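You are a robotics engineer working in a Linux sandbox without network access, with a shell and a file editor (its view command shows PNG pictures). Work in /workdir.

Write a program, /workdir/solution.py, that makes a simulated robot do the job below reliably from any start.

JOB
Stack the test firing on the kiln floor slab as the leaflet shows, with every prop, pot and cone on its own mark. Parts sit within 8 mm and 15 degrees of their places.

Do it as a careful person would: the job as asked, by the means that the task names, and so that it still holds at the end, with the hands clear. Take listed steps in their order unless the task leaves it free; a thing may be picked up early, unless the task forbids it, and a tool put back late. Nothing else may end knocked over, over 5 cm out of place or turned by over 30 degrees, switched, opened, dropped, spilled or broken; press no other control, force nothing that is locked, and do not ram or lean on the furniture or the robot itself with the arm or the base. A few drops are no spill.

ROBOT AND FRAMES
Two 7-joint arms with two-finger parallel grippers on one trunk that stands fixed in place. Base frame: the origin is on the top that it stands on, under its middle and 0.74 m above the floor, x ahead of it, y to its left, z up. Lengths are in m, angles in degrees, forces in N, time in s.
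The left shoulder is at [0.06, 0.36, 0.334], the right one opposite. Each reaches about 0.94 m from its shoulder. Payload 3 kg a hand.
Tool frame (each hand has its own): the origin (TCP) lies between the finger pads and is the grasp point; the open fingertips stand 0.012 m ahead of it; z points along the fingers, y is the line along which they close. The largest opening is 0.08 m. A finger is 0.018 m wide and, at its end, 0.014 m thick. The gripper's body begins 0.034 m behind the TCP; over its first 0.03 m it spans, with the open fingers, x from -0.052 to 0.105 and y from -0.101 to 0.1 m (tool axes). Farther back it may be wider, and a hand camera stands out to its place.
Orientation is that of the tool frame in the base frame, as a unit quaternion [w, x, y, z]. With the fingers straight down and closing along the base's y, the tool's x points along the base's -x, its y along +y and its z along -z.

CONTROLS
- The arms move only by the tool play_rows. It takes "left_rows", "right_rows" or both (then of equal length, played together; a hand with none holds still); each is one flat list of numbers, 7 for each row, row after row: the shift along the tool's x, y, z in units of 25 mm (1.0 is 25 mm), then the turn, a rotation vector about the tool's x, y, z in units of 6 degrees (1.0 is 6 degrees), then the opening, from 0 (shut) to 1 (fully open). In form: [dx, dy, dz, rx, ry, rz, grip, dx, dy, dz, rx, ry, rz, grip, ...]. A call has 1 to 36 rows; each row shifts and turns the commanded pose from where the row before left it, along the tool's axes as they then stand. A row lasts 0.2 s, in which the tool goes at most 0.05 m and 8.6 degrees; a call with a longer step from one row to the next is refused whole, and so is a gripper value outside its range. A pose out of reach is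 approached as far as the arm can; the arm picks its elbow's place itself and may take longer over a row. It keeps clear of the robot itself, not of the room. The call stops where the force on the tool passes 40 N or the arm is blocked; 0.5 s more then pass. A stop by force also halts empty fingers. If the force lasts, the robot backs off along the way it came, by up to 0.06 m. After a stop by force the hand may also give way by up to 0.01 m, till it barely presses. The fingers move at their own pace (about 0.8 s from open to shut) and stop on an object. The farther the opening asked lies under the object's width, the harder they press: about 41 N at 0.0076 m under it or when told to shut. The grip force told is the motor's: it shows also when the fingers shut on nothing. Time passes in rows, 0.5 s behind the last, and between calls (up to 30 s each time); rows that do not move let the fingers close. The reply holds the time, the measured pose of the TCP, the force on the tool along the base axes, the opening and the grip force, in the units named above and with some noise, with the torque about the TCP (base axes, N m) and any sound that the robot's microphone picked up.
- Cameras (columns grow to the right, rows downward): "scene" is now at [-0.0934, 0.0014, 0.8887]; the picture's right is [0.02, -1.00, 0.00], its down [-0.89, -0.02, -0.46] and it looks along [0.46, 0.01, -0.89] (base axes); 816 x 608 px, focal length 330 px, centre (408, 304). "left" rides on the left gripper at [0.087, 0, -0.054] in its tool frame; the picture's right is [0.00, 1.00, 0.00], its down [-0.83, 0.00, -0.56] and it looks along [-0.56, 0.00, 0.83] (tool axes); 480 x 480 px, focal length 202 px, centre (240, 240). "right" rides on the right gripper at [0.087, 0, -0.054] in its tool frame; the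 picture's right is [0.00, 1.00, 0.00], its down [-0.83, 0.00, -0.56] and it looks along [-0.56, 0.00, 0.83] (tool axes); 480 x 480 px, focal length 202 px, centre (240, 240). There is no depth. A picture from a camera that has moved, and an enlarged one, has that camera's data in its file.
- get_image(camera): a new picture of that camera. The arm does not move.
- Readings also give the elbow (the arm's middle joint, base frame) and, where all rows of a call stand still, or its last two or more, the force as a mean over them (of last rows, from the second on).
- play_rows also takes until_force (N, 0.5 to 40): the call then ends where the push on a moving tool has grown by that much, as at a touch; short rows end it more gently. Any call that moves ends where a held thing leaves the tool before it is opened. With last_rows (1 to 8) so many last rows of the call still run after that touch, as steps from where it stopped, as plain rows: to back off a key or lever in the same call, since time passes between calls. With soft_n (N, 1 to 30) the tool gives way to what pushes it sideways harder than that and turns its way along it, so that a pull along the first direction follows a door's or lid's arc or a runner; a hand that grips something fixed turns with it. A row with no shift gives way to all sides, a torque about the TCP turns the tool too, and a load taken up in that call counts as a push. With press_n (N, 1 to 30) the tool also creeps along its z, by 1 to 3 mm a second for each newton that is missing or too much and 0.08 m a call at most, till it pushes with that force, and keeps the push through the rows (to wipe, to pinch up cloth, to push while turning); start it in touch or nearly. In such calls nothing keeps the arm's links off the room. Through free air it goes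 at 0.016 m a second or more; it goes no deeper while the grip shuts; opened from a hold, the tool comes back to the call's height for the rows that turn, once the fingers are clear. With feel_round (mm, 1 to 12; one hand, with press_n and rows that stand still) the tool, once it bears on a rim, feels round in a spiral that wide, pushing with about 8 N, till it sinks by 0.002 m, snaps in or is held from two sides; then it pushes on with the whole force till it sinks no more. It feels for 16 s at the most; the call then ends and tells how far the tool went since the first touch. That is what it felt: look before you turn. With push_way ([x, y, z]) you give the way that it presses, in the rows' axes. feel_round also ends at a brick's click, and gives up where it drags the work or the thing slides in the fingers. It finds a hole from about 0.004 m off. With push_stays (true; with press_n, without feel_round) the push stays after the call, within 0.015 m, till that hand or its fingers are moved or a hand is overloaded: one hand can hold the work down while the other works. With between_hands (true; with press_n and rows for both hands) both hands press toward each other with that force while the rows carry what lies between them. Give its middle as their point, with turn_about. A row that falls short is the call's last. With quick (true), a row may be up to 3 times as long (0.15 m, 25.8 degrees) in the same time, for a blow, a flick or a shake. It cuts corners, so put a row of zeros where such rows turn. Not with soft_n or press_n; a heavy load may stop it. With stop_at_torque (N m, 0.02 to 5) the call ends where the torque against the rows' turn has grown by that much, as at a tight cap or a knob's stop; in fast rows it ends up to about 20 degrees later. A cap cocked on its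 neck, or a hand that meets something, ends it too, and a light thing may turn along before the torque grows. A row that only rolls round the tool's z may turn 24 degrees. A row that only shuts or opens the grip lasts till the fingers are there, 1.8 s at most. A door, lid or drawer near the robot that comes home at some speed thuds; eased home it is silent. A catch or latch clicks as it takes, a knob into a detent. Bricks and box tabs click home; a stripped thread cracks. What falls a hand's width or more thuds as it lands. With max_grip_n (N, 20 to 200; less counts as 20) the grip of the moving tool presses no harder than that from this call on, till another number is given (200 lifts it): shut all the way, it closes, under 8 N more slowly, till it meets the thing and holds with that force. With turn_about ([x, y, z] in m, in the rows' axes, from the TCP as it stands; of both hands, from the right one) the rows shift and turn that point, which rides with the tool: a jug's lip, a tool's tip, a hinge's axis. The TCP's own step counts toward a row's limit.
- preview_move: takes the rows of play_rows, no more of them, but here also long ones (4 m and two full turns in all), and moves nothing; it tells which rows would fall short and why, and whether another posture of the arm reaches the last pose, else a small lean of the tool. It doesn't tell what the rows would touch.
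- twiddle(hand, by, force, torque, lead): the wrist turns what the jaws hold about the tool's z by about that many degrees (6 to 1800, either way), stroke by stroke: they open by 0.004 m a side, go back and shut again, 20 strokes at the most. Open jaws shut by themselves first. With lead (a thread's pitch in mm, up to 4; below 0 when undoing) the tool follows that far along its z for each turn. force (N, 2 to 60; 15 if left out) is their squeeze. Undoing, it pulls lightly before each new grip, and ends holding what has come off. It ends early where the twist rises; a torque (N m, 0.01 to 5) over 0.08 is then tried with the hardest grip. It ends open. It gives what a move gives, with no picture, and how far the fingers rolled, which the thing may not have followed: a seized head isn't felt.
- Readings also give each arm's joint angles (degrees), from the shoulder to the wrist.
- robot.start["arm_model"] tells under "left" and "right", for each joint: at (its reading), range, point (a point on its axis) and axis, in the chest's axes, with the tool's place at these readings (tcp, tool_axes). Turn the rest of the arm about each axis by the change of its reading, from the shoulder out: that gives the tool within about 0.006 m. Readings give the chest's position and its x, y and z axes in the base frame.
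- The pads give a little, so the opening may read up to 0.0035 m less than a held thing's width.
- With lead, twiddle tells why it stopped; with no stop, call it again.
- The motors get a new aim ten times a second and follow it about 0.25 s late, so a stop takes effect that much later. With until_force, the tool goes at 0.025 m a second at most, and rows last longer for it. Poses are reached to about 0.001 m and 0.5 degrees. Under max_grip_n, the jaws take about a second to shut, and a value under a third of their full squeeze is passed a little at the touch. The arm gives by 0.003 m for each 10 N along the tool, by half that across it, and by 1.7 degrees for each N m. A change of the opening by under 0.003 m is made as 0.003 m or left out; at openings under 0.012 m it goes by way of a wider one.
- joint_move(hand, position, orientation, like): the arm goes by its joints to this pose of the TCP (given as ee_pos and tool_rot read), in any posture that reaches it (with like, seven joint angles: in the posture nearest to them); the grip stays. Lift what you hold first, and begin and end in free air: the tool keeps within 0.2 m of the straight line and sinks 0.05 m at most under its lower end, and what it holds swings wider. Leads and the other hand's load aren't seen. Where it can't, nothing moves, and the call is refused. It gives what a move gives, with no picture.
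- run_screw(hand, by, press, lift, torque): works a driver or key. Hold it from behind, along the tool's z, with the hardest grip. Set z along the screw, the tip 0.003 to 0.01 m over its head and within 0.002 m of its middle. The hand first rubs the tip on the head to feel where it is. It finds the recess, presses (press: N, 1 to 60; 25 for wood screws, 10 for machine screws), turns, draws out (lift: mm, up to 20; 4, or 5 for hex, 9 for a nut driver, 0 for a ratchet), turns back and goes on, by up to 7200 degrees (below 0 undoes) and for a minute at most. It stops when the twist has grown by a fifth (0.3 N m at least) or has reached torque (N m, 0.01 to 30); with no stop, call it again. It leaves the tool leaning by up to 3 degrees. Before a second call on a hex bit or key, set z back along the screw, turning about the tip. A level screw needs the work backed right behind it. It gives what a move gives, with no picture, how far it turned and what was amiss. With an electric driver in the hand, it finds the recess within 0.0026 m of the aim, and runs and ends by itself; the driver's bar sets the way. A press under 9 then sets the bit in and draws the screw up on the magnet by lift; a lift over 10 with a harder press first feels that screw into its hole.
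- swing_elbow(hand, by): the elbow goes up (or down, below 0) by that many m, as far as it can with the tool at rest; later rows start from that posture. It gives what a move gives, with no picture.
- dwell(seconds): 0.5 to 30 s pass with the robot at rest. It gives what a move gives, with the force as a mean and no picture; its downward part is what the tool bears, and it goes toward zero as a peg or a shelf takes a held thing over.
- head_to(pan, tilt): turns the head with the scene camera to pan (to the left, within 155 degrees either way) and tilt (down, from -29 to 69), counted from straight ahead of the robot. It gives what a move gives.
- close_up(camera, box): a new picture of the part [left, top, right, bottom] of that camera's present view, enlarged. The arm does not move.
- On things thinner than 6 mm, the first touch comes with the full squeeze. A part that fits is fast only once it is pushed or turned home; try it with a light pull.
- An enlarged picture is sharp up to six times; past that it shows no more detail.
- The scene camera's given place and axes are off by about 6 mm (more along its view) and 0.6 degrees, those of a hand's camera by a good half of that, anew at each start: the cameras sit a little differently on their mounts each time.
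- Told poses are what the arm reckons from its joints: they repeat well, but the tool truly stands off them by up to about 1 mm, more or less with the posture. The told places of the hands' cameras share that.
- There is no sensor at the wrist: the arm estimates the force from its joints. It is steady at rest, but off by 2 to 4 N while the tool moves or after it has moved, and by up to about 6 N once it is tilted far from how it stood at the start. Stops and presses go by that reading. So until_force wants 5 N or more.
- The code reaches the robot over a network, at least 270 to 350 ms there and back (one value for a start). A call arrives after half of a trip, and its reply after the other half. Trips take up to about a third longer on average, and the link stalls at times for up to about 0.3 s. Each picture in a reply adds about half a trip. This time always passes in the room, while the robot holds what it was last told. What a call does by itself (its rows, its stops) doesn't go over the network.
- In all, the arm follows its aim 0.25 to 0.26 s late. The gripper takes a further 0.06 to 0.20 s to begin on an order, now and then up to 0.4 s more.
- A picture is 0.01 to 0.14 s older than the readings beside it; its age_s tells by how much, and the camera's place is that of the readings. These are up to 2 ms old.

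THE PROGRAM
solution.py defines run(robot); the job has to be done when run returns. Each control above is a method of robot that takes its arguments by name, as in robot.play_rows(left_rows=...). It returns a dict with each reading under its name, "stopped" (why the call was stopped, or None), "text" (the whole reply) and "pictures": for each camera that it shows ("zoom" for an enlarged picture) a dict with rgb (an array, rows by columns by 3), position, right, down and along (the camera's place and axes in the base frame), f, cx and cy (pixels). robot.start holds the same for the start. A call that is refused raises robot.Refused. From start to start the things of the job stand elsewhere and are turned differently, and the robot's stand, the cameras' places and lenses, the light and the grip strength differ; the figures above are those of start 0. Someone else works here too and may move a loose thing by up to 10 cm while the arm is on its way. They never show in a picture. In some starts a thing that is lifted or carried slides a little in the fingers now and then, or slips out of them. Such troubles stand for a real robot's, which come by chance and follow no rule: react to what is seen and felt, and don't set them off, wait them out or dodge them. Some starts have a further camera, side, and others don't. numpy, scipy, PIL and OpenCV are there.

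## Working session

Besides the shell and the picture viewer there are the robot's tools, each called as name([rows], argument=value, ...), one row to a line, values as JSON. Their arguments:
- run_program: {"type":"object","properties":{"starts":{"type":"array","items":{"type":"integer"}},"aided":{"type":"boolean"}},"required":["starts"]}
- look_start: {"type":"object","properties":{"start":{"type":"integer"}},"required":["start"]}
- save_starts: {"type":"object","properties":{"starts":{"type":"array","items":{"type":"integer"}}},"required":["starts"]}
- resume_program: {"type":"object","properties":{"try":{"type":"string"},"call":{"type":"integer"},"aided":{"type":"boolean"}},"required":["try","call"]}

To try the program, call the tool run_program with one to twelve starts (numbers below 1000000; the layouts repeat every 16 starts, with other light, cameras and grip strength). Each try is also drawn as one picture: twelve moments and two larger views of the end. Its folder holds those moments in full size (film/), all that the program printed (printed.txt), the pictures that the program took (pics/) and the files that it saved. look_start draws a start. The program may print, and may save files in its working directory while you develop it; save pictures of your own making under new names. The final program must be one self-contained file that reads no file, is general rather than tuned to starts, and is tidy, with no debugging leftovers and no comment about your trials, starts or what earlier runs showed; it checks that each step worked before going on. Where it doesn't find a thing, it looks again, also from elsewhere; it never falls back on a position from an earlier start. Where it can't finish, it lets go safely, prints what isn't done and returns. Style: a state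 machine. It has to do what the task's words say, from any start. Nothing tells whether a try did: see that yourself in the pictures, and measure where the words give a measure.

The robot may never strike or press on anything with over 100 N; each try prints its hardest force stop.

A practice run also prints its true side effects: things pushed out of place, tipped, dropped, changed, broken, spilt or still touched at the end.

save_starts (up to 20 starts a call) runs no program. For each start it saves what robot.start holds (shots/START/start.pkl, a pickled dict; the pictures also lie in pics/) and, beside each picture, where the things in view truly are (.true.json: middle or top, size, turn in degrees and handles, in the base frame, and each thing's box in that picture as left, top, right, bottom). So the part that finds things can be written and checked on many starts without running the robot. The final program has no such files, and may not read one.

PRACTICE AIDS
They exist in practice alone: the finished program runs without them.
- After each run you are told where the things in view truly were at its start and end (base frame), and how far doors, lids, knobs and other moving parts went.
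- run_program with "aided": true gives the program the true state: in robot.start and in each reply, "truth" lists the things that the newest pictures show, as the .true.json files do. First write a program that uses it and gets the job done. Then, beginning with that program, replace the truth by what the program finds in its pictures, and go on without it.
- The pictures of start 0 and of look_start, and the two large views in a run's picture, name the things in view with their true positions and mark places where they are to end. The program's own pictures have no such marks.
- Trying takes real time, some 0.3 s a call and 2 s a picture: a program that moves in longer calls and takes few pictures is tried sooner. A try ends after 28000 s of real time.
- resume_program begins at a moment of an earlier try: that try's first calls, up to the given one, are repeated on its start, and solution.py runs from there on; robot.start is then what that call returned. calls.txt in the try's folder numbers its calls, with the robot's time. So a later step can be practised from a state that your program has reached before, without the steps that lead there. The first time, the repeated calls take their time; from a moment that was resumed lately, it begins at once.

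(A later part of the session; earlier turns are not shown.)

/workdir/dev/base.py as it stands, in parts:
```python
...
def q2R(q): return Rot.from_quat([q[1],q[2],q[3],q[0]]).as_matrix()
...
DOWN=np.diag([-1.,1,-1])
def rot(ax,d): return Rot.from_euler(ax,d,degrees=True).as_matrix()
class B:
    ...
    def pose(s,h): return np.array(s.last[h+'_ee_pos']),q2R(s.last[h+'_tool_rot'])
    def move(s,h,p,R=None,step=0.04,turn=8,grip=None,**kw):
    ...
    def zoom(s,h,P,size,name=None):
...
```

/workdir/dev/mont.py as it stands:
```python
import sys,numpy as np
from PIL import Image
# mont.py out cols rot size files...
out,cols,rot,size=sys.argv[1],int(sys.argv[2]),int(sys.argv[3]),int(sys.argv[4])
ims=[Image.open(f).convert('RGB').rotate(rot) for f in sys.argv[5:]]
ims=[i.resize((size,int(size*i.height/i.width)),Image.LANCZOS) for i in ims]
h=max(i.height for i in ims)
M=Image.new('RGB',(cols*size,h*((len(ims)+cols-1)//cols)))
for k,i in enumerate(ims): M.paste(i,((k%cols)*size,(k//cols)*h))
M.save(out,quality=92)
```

run_program(starts=[2], aided=true)

```text
start 2: the program ran to its end; ended at 120 s after 56 calls; force stops 0; side effects: none; picture: runs/006_start2/film.png
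truly, at the start (base frame, m): kiln floor slab middle [0.452, 0.016, 0.009], turned 87.0 degrees; kiln prop middle [0.677, -0.121, 0.03], turned -143.0 degrees; kiln prop middle [0.633, -0.018, 0.03], turned 106.0 degrees; kiln prop middle [0.671, -0.227, 0.03], turned -127.0 degrees; round kiln shelf middle [0.456, -0.239, 0.033], turned 91.0 degrees; green bud vase middle [0.561, 0.374, 0.024], turned 137.0 degrees; blue test beaker middle [0.573, 0.291, 0.029], turned -167.0 degrees; red thumb pot middle [0.395, 0.253, 0.028], turned -61.0 degrees; yellow brush jar middle [0.41, 0.431, 0.021], turned -84.0 degrees; cone holder middle [0.582, 0.211, 0.017], turned -90.0 degrees; pink firing cone middle [0.617, 0.233, 0.037], turned 91.0 degrees; white firing cone middle [0.616, 0.288, 0.037], turned 91.0 degrees; teal firing cone middle [0.618, 0.178, 0.037], turned 91.0 degrees; test ware board middle [0.517, 0.231, 0.005], turned 91.0 degrees; kiln furniture board middle [0.498, -0.238, 0.015], turned 91.0 degrees; yellow painting shirt middle [0.261, 0.48, 0.033], its own corners (two of the hem, then the upper outer ends) [[0.345, 0.49, 0.002], [0.275, 0.476, 0.001], [0.216, 0.578, 0.001], [0.321, 0.406, 0.001]], the middle of its top edge [0.174, 0.506, 0.002], 21% lying open
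truly, at the end (base frame, m): kiln floor slab middle [0.452, 0.016, 0.009], turned 87.0 degrees; kiln prop middle [0.677, -0.121, 0.03], turned -143.0 degrees; kiln prop middle [0.633, -0.018, 0.03], turned 106.0 degrees; kiln prop middle [0.671, -0.227, 0.03], turned -127.0 degrees; round kiln shelf middle [0.456, -0.239, 0.033], turned 91.0 degrees; green bud vase middle [0.561, 0.374, 0.024], turned 137.0 degrees; blue test beaker middle [0.573, 0.291, 0.029], turned -167.0 degrees; red thumb pot middle [0.395, 0.253, 0.028], turned -61.0 degrees; yellow brush jar middle [0.41, 0.431, 0.021], turned -84.0 degrees; cone holder middle [0.582, 0.211, 0.017], turned -90.0 degrees; pink firing cone middle [0.617, 0.233, 0.037], turned 91.0 degrees; white firing cone middle [0.616, 0.288, 0.037], turned 91.0 degrees; teal firing cone middle [0.618, 0.178, 0.037], turned 91.0 degrees; kiln furniture board middle [0.498, -0.238, 0.015], turned 91.0 degrees; test ware board middle [0.517, 0.231, 0.005], turned 91.0 degrees
7, 0.029], 'yaw': 91.0, 'tilt': 0, 'foot_top_z': [0.0, 0.029]}, {'name': 'test ware board', 'centre': [0.517, 0.231, 0.005], 'size': [0.2, 0.27, 0.009], 'yaw': 91.0, 'tilt': 0, 'foot_top_z': [0.0, 0.009]}], 'pictures': {}}
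{'stopped': None, 'text': 'every row is in reach', 'every row is in reach': '', 'truth': [{'name': 'kiln floor slab', 'centre': [0.452, 0.016, 0.009], 'size': [0.17, 0.17, 0.018], 'yaw': 87.0, 'tilt': 0, 'foot_top_z': [0.0, 0.018]}, {'name': 'kiln prop', 'centre': [0.677, -0.121, 0.03], 'size': [0.028, 0.027, 0.06], 'yaw': -143.0, 'tilt': 0, 'foot_top_z': [0.0, 0.06]}, {'name': 'kiln prop', 'centre': [0.633, -0.018, 0.03], 'size': [0.028, 0.027, 0.06], 'yaw': 106.0, 'tilt': 0, 'foot_top_z': [0.0, 0.06]}, {'name': 'kiln prop', 'centre': [0.671, -0.227, 0.03], 'size': [0.028, 0.027, 0.06], 'yaw': -127.0, 'tilt': 0, 'foot_top_z': [0.0, 0.06]}, {'name': 'round kiln shelf', 'centre': [0.456, -0.239, 0.033], 'size': [0.15, 0.15, 0.008], 'yaw': 91.0, 'tilt': 0, 'foot_top_z': [0.029, 0.037]}, {'name': 'green bud vase', 'centre': [0.561, 0.374, 0.024], 'size': [0.034, 0.032, 0.047], 'yaw': 137.0, 'tilt': 0, 'foot_top_z': [0.0, 0.047]}, {'name': 'blue test beaker', 'centre': [0.573, 0.291, 0.029], 'size': [0.033, 0.031, 0.04], 'yaw': -167.0, 'tilt': 0, 'foot_top_z': [0.009, 0.049]}, {'name': 'red thumb pot', 'centre': [0.395, 0.253, 0.028], 'size': [0.039, 0.037, 0.038], 'yaw': -61.0, 'tilt': 0, 'foot_top_z': [0.009, 0.047]}, {'name': 'yellow brush jar', 'centre': [0.41, 0.431, 0.021], 'size': [0.033, 0.033, 0.042], 'yaw': -84.0, 'tilt': 0, 'foot_top_z': [0.0, 0.042]}, {'name': 'cone holder', 'centre': [0.582, 0.211, 0.017], 'size': [0.09, 0.028, 0.016], 'yaw': -90.0, 'tilt': 0, 'foot_top_z': [0.009, 0.025]}, {'name': 'pink firing cone', 'centre': [0.617, 0.233, 0.037], 'size': [0.013, 0.013, 0.056], 'yaw': 91.0, 'tilt': 0, 'foot_top_z': [0.009, 0.065]}, {'name': 'white firing cone', 'centre': [0.616, 0.288, 0.037], 'size': [0.013, 0.013, 0.056], 'yaw': 91.0, 'tilt': 0, 'foot_top_z':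 [0.009, 0.065]}, {'name': 'teal firing cone', 'centre': [0.618, 0.178, 0.037], 'size': [0.013, 0.013, 0.056], 'yaw': 91.0, 'tilt': 0, 'foot_top_z': [0.009, 0.065]}, {'name': 'kiln furniture board', 'centre': [0.498, -0.238, 0.015], 'size': [0.2, 0.27, 0.029], 'yaw': 91.0, 'tilt': 0, 'foot_top_z': [0.0, 0.029]}, {'name': 'test ware board', 'centre': [0.517, 0.231, 0.005], 'size': [0.2, 0.27, 0.009], 'yaw': 91.0, 'tilt': 0, 'foot_top_z': [0.0, 0.009]}], 'pictures': {}}
```

```bash
cd /workdir; cd $(ls -d runs/*|tail -1); pwd; cut -c1-700 printed.txt | grep -v '^left_\|^chest\|^right_'; python3 /workdir/dev/mont.py /workdir/dev/m.jpg 2 180 600 g?.png
```

```text
/workdir/runs/006_start2
time 16.99396276473999
STOP stopped in row 8 (right hand): the force on the tool changed by as much as was asked; the commanded pose now lies on the row's line, as far along as the tool got
0 0.012 [0.4989, -0.5501, 0.0123] [-1.3, 0.8, 0.3] [0.02, -0.13, -0.08] [-14.6, 28.4, -6.6, 138.4, 12.3, 13.5, -32.6] 25.735642671585083
STOP stopped in row 9 (right hand): the force on the tool changed by as much as was asked; the commanded pose now lies on the row's line, as far along as the tool got
20 0.014354492739361919 [0.4992, -0.5506, 0.0144] [0.8, -0.5, 0.4] [0.08, 0.03, 0.0] [-58.7, 38.4, 40.5, 141.0, 53.4, -17.9, -82.9] 31.369396448135376
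STOP stopped in row 13 (right hand): the force on the tool changed by as much as was asked; the commanded pose now lies on the row's line, as far along as the tool got
30 0.023055136271329074 [0.5001, -0.5499, 0.0148] [0.4, 0.4, 0.6] [0.0, 0.05, -0.06] [-30.6, 30.1, 9.4, 130.1, 137.8, 10.2, -159.6] 37.86237287521362
STOP stopped in row 19 (right hand): the force on the tool changed by as much as was asked; the commanded pose now lies on the row's line, as far along as the tool got
40 0.04144718795104136 [0.5012, -0.5496, 0.0229] [1.0, 0.3, 1.2] [0.11, 0.27, -0.14] [-35.4, 27.6, 10.5, 134.9, 144.4, 21.7, -169.8] 44.76347351074219
STOP stopped in row 17 (right hand): the force on the tool changed by as much as was asked; the commanded pose now lies on the row's line, as far along as the tool got
50 0.05857988779815035 [0.5003, -0.5497, 0.0417] [1.3, 0.3, 1.3] [0.02, 0.15, -0.11] [-39.1, 24.0, 10.9, 141.2, 145.9, 34.9, -173.8] 51.755964517593384
STOP stopped in row 9 (right hand): the force on the tool changed by as much as was asked; the commanded pose now lies on the row's line, as far along as the tool got
-30 0.014892304845413264 [0.5493, -0.5998, 0.015] [0.4, -1.8, 1.7] [0.3, 0.11, 0.0] [-7.5, 41.1, -21.5, 137.2, -19.5, -28.2, -150.7] 67.60123801231384
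-45 0.014849242404917497 [0.5581, -0.6021, 0.0555] [1.0, -0.1, 1.1] [0.11, 0.09, -0.01] [-12.2, 36.0, -12.9, 140.7, -1.8, -32.9, -168.4] 83.17892098426819
-55 0.023094307467092002 [0.5641, -0.6038, 0.073] [1.7, 0.7, 0.4] [-0.06, 0.21, -0.08] [-4.2, 35.0, -20.3, 141.2, -1.8, -32.3, -165.0] 93.22244811058044
-65 0.03275898402672202 [0.5707, -0.6034, 0.0819] [0.4, 0.1, -0.2] [0.02, 0.06, -0.07] [4.4, 36.6, -28.0, 140.9, -2.1, -32.9, -160.2] 104.84589338302612
-75 0.04142829543354584 [0.5781, -0.6003, 0.078] [0.3, 0.7, -0.1] [0.05, 0.08, -0.08] [10.4, 39.8, -32.4, 139.6, -0.3, -33.0, -156.4] 117.59154486656189
t: 118.8
right joints allow a turn about the tool's z of: [290.0, -60.0]
head pan, tilt: [1.9, 55.7]
{'stopped': None, 'text': 'right hand would fall short: row 1 (row 1: joint 2 at its end (1 is at the shoulder); short by 0.674 m and 0.0 degrees; no clear posture reaches the last pose from here)', 'right hand would fall short': 'row 1 (row 1: joint 2 at its end (1 is at the shoulder); short by 0.674 m and 0.0 degrees; no clear posture reaches the last pose from here)', 'truth': [{'name': 'kiln floor slab', 'centre': [0.452, 0.016, 0.009], 'size': [0.17, 0.17, 0.018], 'yaw': 87.0, 'tilt': 0, 'foot_top_z': [0.0, 0.018]}, {'name': 'kiln prop', 'centre': [0.677, -0.121, 0.03], 'size': [0.028, 0.027, 0.06], 'yaw': -143.0, 'tilt': 0, 'foot_top_z': [0.0, 0.06]}, {'name': 'kiln prop', 'centre': [0
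{'stopped': None, 'text': 'every row is in reach', 'every row is in reach': '', 'truth': [{'name': 'kiln floor slab', 'centre': [0.452, 0.016, 0.009], 'size': [0.17, 0.17, 0.018], 'yaw': 87.0, 'tilt': 0, 'foot_top_z': [0.0, 0.018]}, {'name': 'kiln prop', 'centre': [0.677, -0.121, 0.03], 'size': [0.028, 0.027, 0.06], 'yaw': -143.0, 'tilt': 0, 'foot_top_z': [0.0, 0.06]}, {'name': 'kiln prop', 'centre': [0.633, -0.018, 0.03], 'size': [0.028, 0.027, 0.06], 'yaw': 106.0, 'tilt': 0, 'foot_top_z': [0.0, 0.06]}, {'name': 'kiln prop', 'centre': [0.671, -0.227, 0.03], 'size': [0.028, 0.027, 0.06], 'yaw': -127.0, 'tilt': 0, 'foot_top_z': [0.0, 0.06]}, {'name': 'round kiln shelf', 'centre': [0.456, -0.2
```

View /workdir/dev/m.jpg

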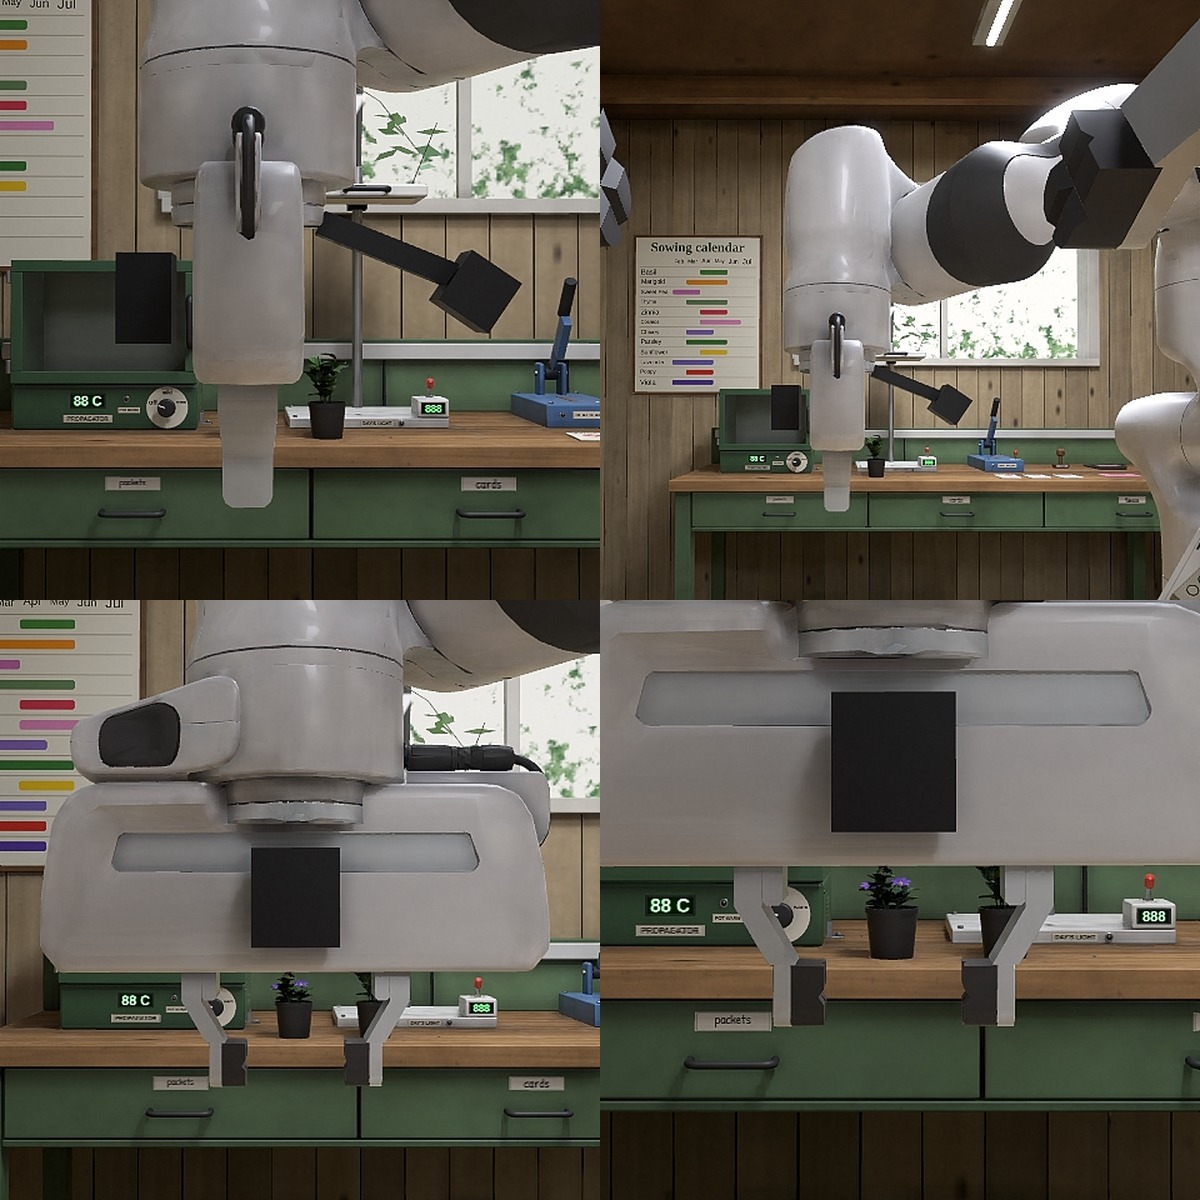

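```bash
cd /workdir; python3 -c "
import json,glob,pickle,numpy as np,sys,os,cv2
sys.path.insert(0,'dev')
from base import *
ims=[]
for s in sorted(map(int,os.listdir('shots'))):
    d=pickle.load(open(f'shots/{s}/start.pkl','rb'))
    o=[]
    for h in ('left','right'):
        p=d['pictures'][h]; R=q2R(d[h+'_tool_rot']); m=d['arm_model'][h]
        o+=[(R.T@(p['position']-d[h+'_ee_pos'])).round(4),(R.T@p['along']).round(3),round(m['point'][6][2]-m['tcp'][2],4),d[h+'_width']]
    print(s,*o)
    im=d['pictures']['left']['rgb'][230:430].copy(); cv2.putText(im,str(s),(200,190),0,0.8,(255,0,0),2); ims.append(im)
Image.fromarray(np.vstack([np.hstack(ims[i*4:i*4+4]) for i in range(8)])).save('dev/m.jpg',quality=90)
"
```

```text
0 [ 0.0871 -0.0003 -0.0533] [-0.563 -0.001  0.826] 0.1 0.08 [ 0.0862 -0.0003 -0.0544] [-0.563 -0.001  0.826] 0.1 0.08
1 [ 0.0865  0.001  -0.0534] [-0.562 -0.     0.827] 0.1 0.08 [ 0.0874 -0.0004 -0.0549] [-0.562 -0.001  0.827] 0.1 0.08
2 [ 0.0876 -0.0003 -0.0534] [-0.561 -0.     0.828] 0.1 0.0799 [ 0.086  -0.0005 -0.0547] [-0.561 -0.     0.828] 0.1 0.0799
3 [ 0.0871  0.0005 -0.0537] [-0.563 -0.     0.827] 0.1 0.08 [ 0.0868 -0.0008 -0.0544] [-0.563  0.     0.827] 0.1 0.08
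4 [ 0.0865  0.0009 -0.0527] [-0.561  0.     0.828] 0.1 0.08 [ 0.0869 -0.0009 -0.0548] [-0.562 -0.     0.827] 0.1 0.08
5 [ 0.0862 -0.0004 -0.0533] [-0.564 -0.001  0.826] 0.1 0.0799 [ 0.0865  0.0009 -0.0545] [-0.563 -0.002  0.826] 0.1 0.0799
6 [ 0.0868 -0.0008 -0.0531] [-0.561  0.001  0.828] 0.1 0.08 [ 0.0858  0.0003 -0.0547] [-0.562  0.001  0.827] 0.1 0.08
7 [ 0.0861  0.0007 -0.0531] [-0.562 -0.001  0.827] 0.1 0.0801 [ 0.0875 -0.0003 -0.0551] [-0.562 -0.001  0.827] 0.1 0.0801
8 [ 0.0862  0.0009 -0.0531] [-0.562  0.     0.827] 0.1 0.08 [ 0.0874 -0.0002 -0.0545] [-0.563  0.001  0.826] 0.1 0.08
9 [ 0.0875  0.0006 -0.0531] [-0.563 -0.002  0.827] 0.1 0.08 [ 0.0862 -0.0009 -0.0548] [-0.564 -0.003  0.826] 0.1 0.08
10 [ 0.0863  0.001  -0.0533] [-0.56   0.001  0.828] 0.1 0.0801 [ 0.0874 -0.0008 -0.0548] [-0.561  0.     0.828] 0.1 0.0801
11 [ 0.0873  0.0008 -0.0535] [-0.561  0.     0.828] 0.1 0.08 [ 0.0868 -0.0011 -0.0546] [-0.561  0.     0.828] 0.1 0.08
12 [ 0.0875 -0.0002 -0.0533] [-0.563  0.002  0.827] 0.1 0.08 [ 0.086  -0.0002 -0.0547] [-0.562  0.001  0.827] 0.1 0.08
13 [ 0.0871  0.0005 -0.0533] [-0.562 -0.002  0.827] 0.1 0.08 [ 0.0863 -0.0008 -0.0544] [-0.563 -0.002  0.827] 0.1 0.08
14 [ 0.0856 -0.     -0.0532] [-0.561 -0.001  0.828] 0.1 0.08 [ 0.0872  0.0009 -0.0549] [-0.56   0.     0.828] 0.1 0.08
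15 [ 0.0863 -0.0008 -0.0534] [-0.563  0.     0.826] 0.1 0.0801 [ 0.0864  0.0009 -0.0544] [-0.563  0.001  0.827] 0.1 0.0801
16 [ 0.0873 -0.0002 -0.0534] [-0.562 -0.001  0.828] 0.1 0.08 [ 0.0861 -0.0003 -0.0542] [-0.562 -0.001  0.827] 0.1 0.08
17 [ 0.0862 -0.0004 -0.0532] [-0.561  0.002  0.828] 0.1 0.08 [ 0.0866  0.0008 -0.0549] [-0.561  0.001  0.828] 0.1 0.08
18 [ 0.0876 -0.0003 -0.0531] [-0.563 -0.001  0.826] 0.1 0.08 [ 0.086  -0.0009 -0.0548] [-0.563 -0.001  0.826] 0.1 0.08
20 [ 0.0875  0.     -0.0533] [-0.562 -0.001  0.827] 0.1 0.0801 [ 0.0857 -0.0001 -0.0545] [-0.562 -0.001  0.827] 0.1 0.0801
25 [ 0.0869  0.0008 -0.0533] [-0.562  0.001  0.827] 0.1 0.0799 [ 0.0871 -0.0004 -0.0543] [-0.562  0.001  0.827] 0.1 0.0799
26 [ 0.0878 -0.0006 -0.0532] [-0.561 -0.     0.828] 0.1 0.08 [ 0.0855 -0.0004 -0.0551] [-0.56  -0.     0.828] 0.1 0.08
27 [ 0.086   0.0006 -0.0535] [-0.561  0.002  0.828] 0.1 0.0801 [ 0.0883 -0.0004 -0.054 ] [-0.562  0.001  0.827] 0.1 0.0801
32 [ 0.0857  0.0008 -0.0533] [-0.563 -0.001  0.826] 0.1 0.08 [ 0.0875  0.0002 -0.0547] [-0.562 -0.001  0.827] 0.1 0.08
41 [ 0.0861  0.0005 -0.0534] [-0.562  0.001  0.827] 0.1 0.08 [ 0.0876 -0.0001 -0.0546] [-0.562  0.001  0.827] 0.1 0.08
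48 [ 0.0865 -0.0008 -0.0533] [-0.562  0.     0.827] 0.1 0.0801 [ 0.0862  0.0005 -0.0544] [-0.562 -0.     0.827] 0.1 0.0801
57 [ 0.0871 -0.0008 -0.0533] [-0.563  0.001  0.826] 0.1 0.0801 [ 0.086   0.0001 -0.0547] [-0.562  0.001  0.827] 0.1 0.0801
100 [ 0.0869  0.0007 -0.0533] [-0.563  0.003  0.826] 0.1 0.08 [ 0.0868 -0.0007 -0.0544] [-0.562  0.003  0.827] 0.1 0.08
1000 [ 0.0873 -0.0008 -0.0532] [-0.563 -0.001  0.827] 0.1 0.08 [ 0.0856  0.0001 -0.0549] [-0.562 -0.001  0.827] 0.1 0.08
5003 [ 0.0865  0.0009 -0.0534] [-0.562 -0.     0.827] 0.1 0.08 [ 0.0874 -0.0006 -0.0547] [-0.562  0.     0.827] 0.1 0.08
77777 [ 0.0842 -0.0005 -0.048 ] [-0.561  0.     0.828] 0.1 0.0799 [ 0.0858 -0.0007 -0.055 ] [-0.562  0.001  0.827] 0.1 0.0799
123456 [ 0.0874 -0.0007 -0.0533] [-0.562  0.001  0.827] 0.1 0.08 [ 0.0855 -0.0005 -0.0546] [-0.562  0.001  0.827] 0.1 0.08
```

View /workdir/dev/m.jpg

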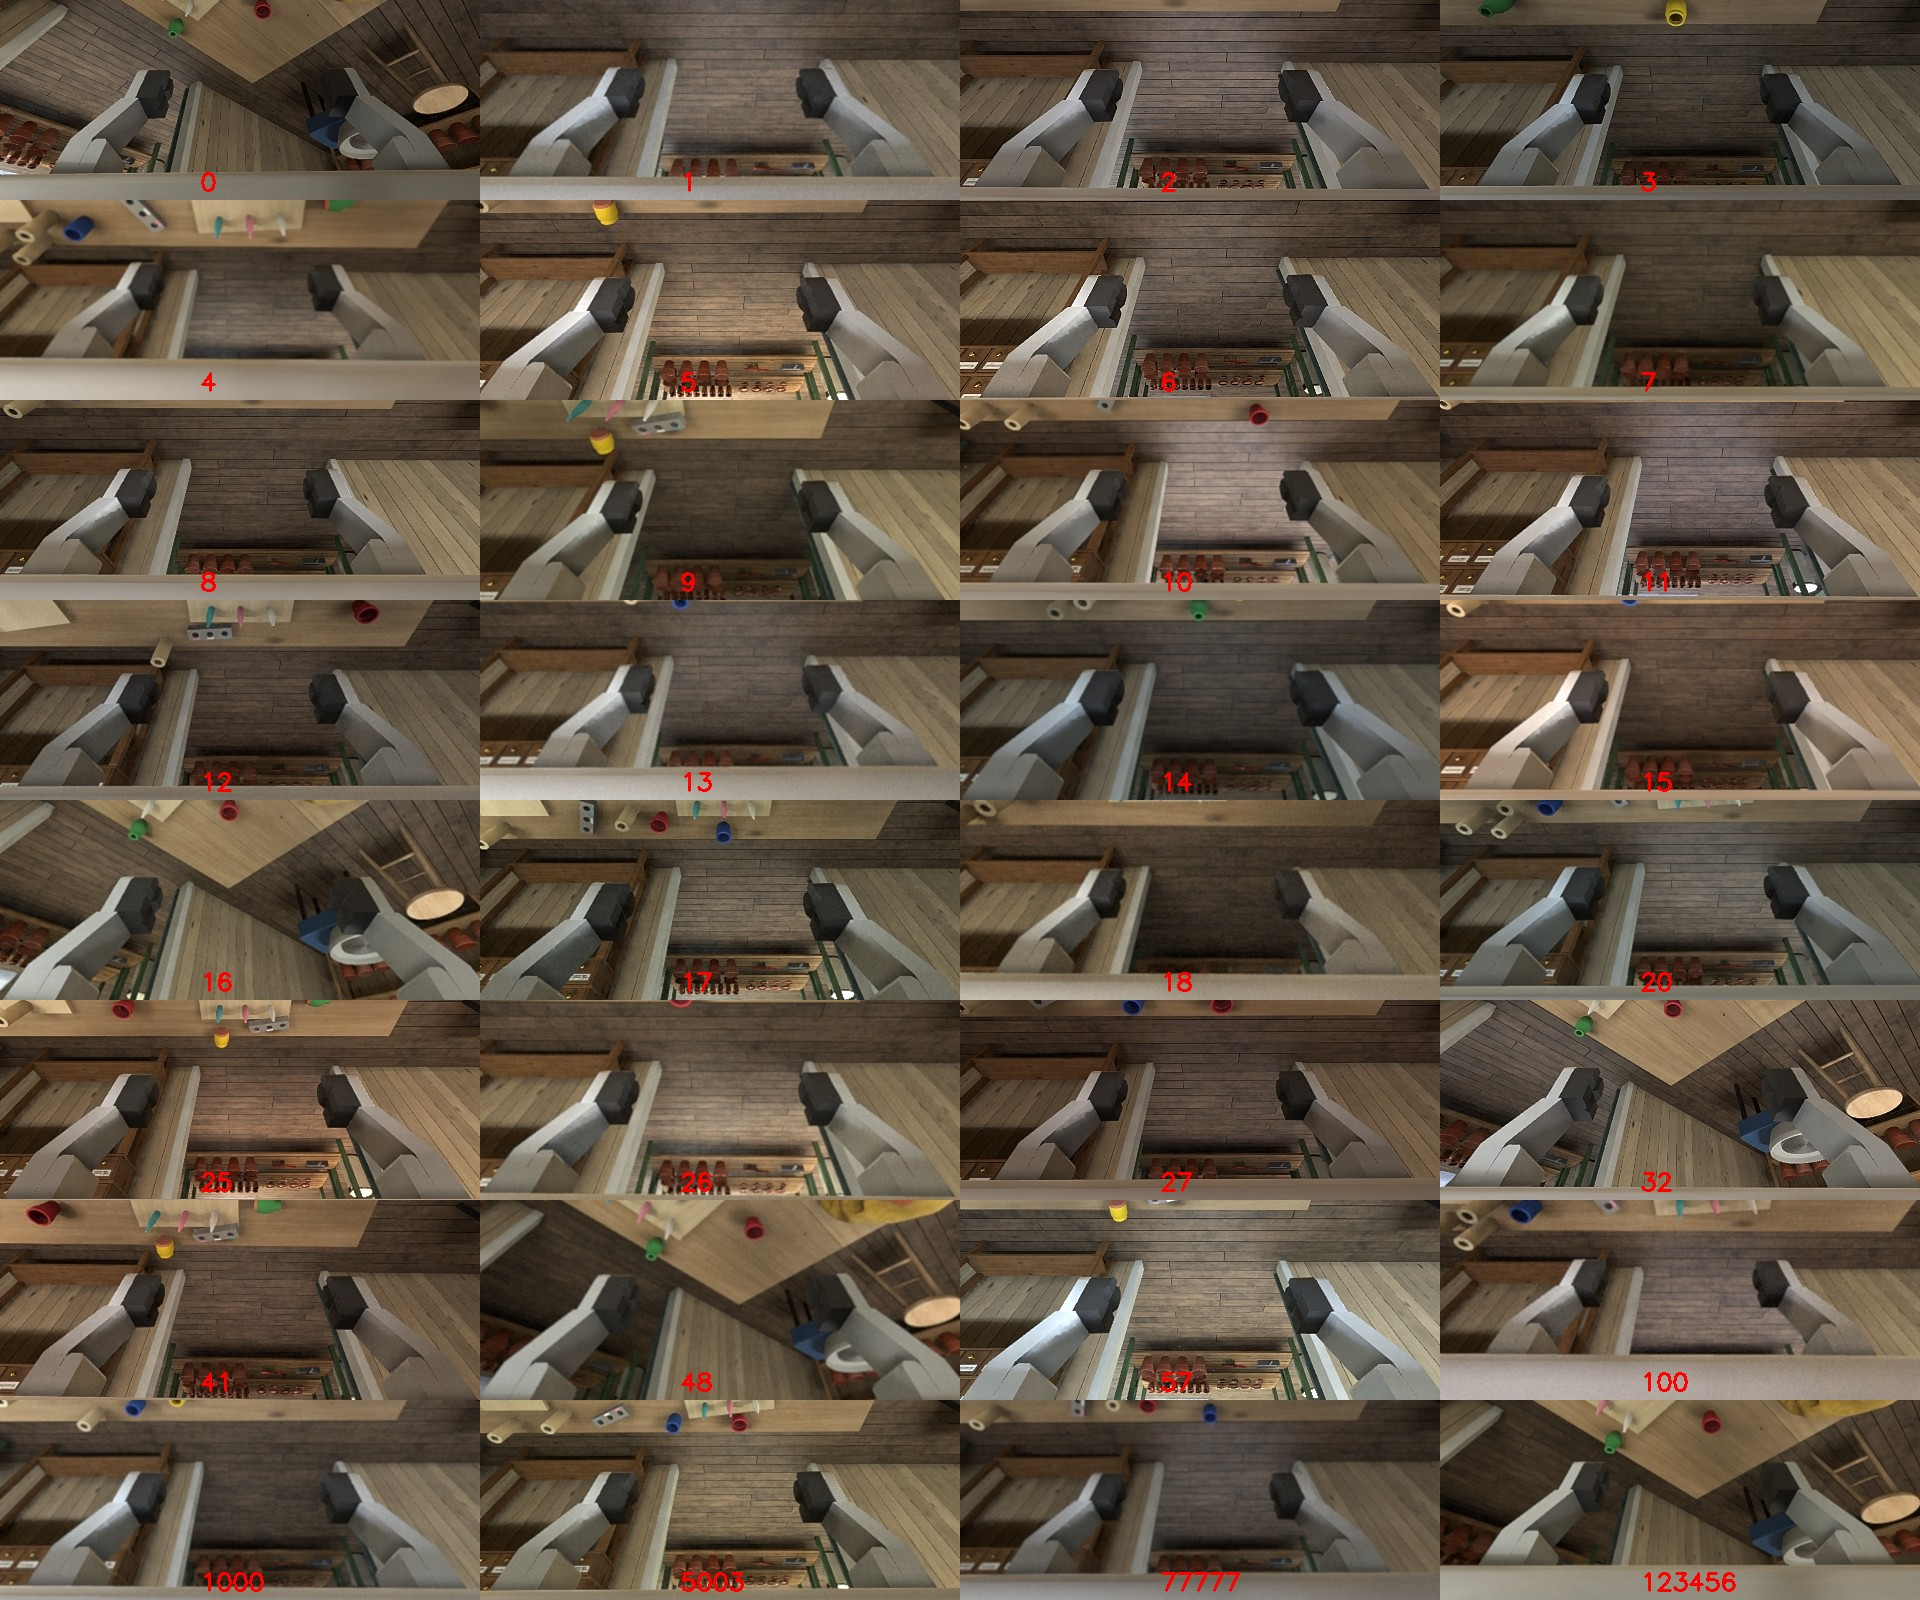

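```bash
cd /workdir; df -h . | tail -1
cat dev/base.py > solution.py; cat >> solution.py <<'EOF'
def run(robot):
    b=B(robot)
    D={'survey':[],'cal':[],'start':{k:v for k,v in robot.start.items() if k!='pictures'}}
    T={}
    def note(r):
        for t in r['truth']: T[(t['name'],tuple(np.round(t['centre'],2)))]=t
    note(robot.start)
    def mosaic(h):
        tiles=[]
        for v in (0,160):
            for u in (80,240):
                r=robot.close_up(camera=h,box=[u,v,u+160,v+160]); note(r); tiles.append(r['pictures']['zoom'])
        p=dict(tiles[0]); p['rgb']=np.vstack([np.hstack([t['rgb'] for t in tiles[:2]]),np.hstack([t['rgb'] for t in tiles[2:]])])
        D['survey'].append((h,p,b.pose(h)))
    R=DOWN@rot('y',20)
    b.move('left',[0.535,0.5,0.42],R); b.move('right',[0.535,-0.15,0.42],R)
    mosaic('left'); mosaic('right')
    S=np.array([t for t in T.values() if t['name']=='kiln floor slab'][0]['centre'])
    def cal(h):
        for a in (-70,0,70):
            Ra=rot('z',a)@DOWN@rot('y',0 if a else 20)
            b.move(h,S+[0,0,0.17]+rot('z',a)@[0.05,0,0],Ra)
            r=b.zoom(h,S,0.27); note(r)
            D['cal'].append((h,r['pictures']['zoom'],b.pose(h)))
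    cal('right')
    b.move('right',[0.535,-0.5,0.42],R); b.move('left',[0.535,0.15,0.42],R)
    mosaic('left'); mosaic('right')
    cal('left')
    D['truth']=list(T.values())
    pickle.dump(D,open('data.pkl','wb'))
EOF
```

```text
/dev/vda        252G  1.6G   80G   2% /
```

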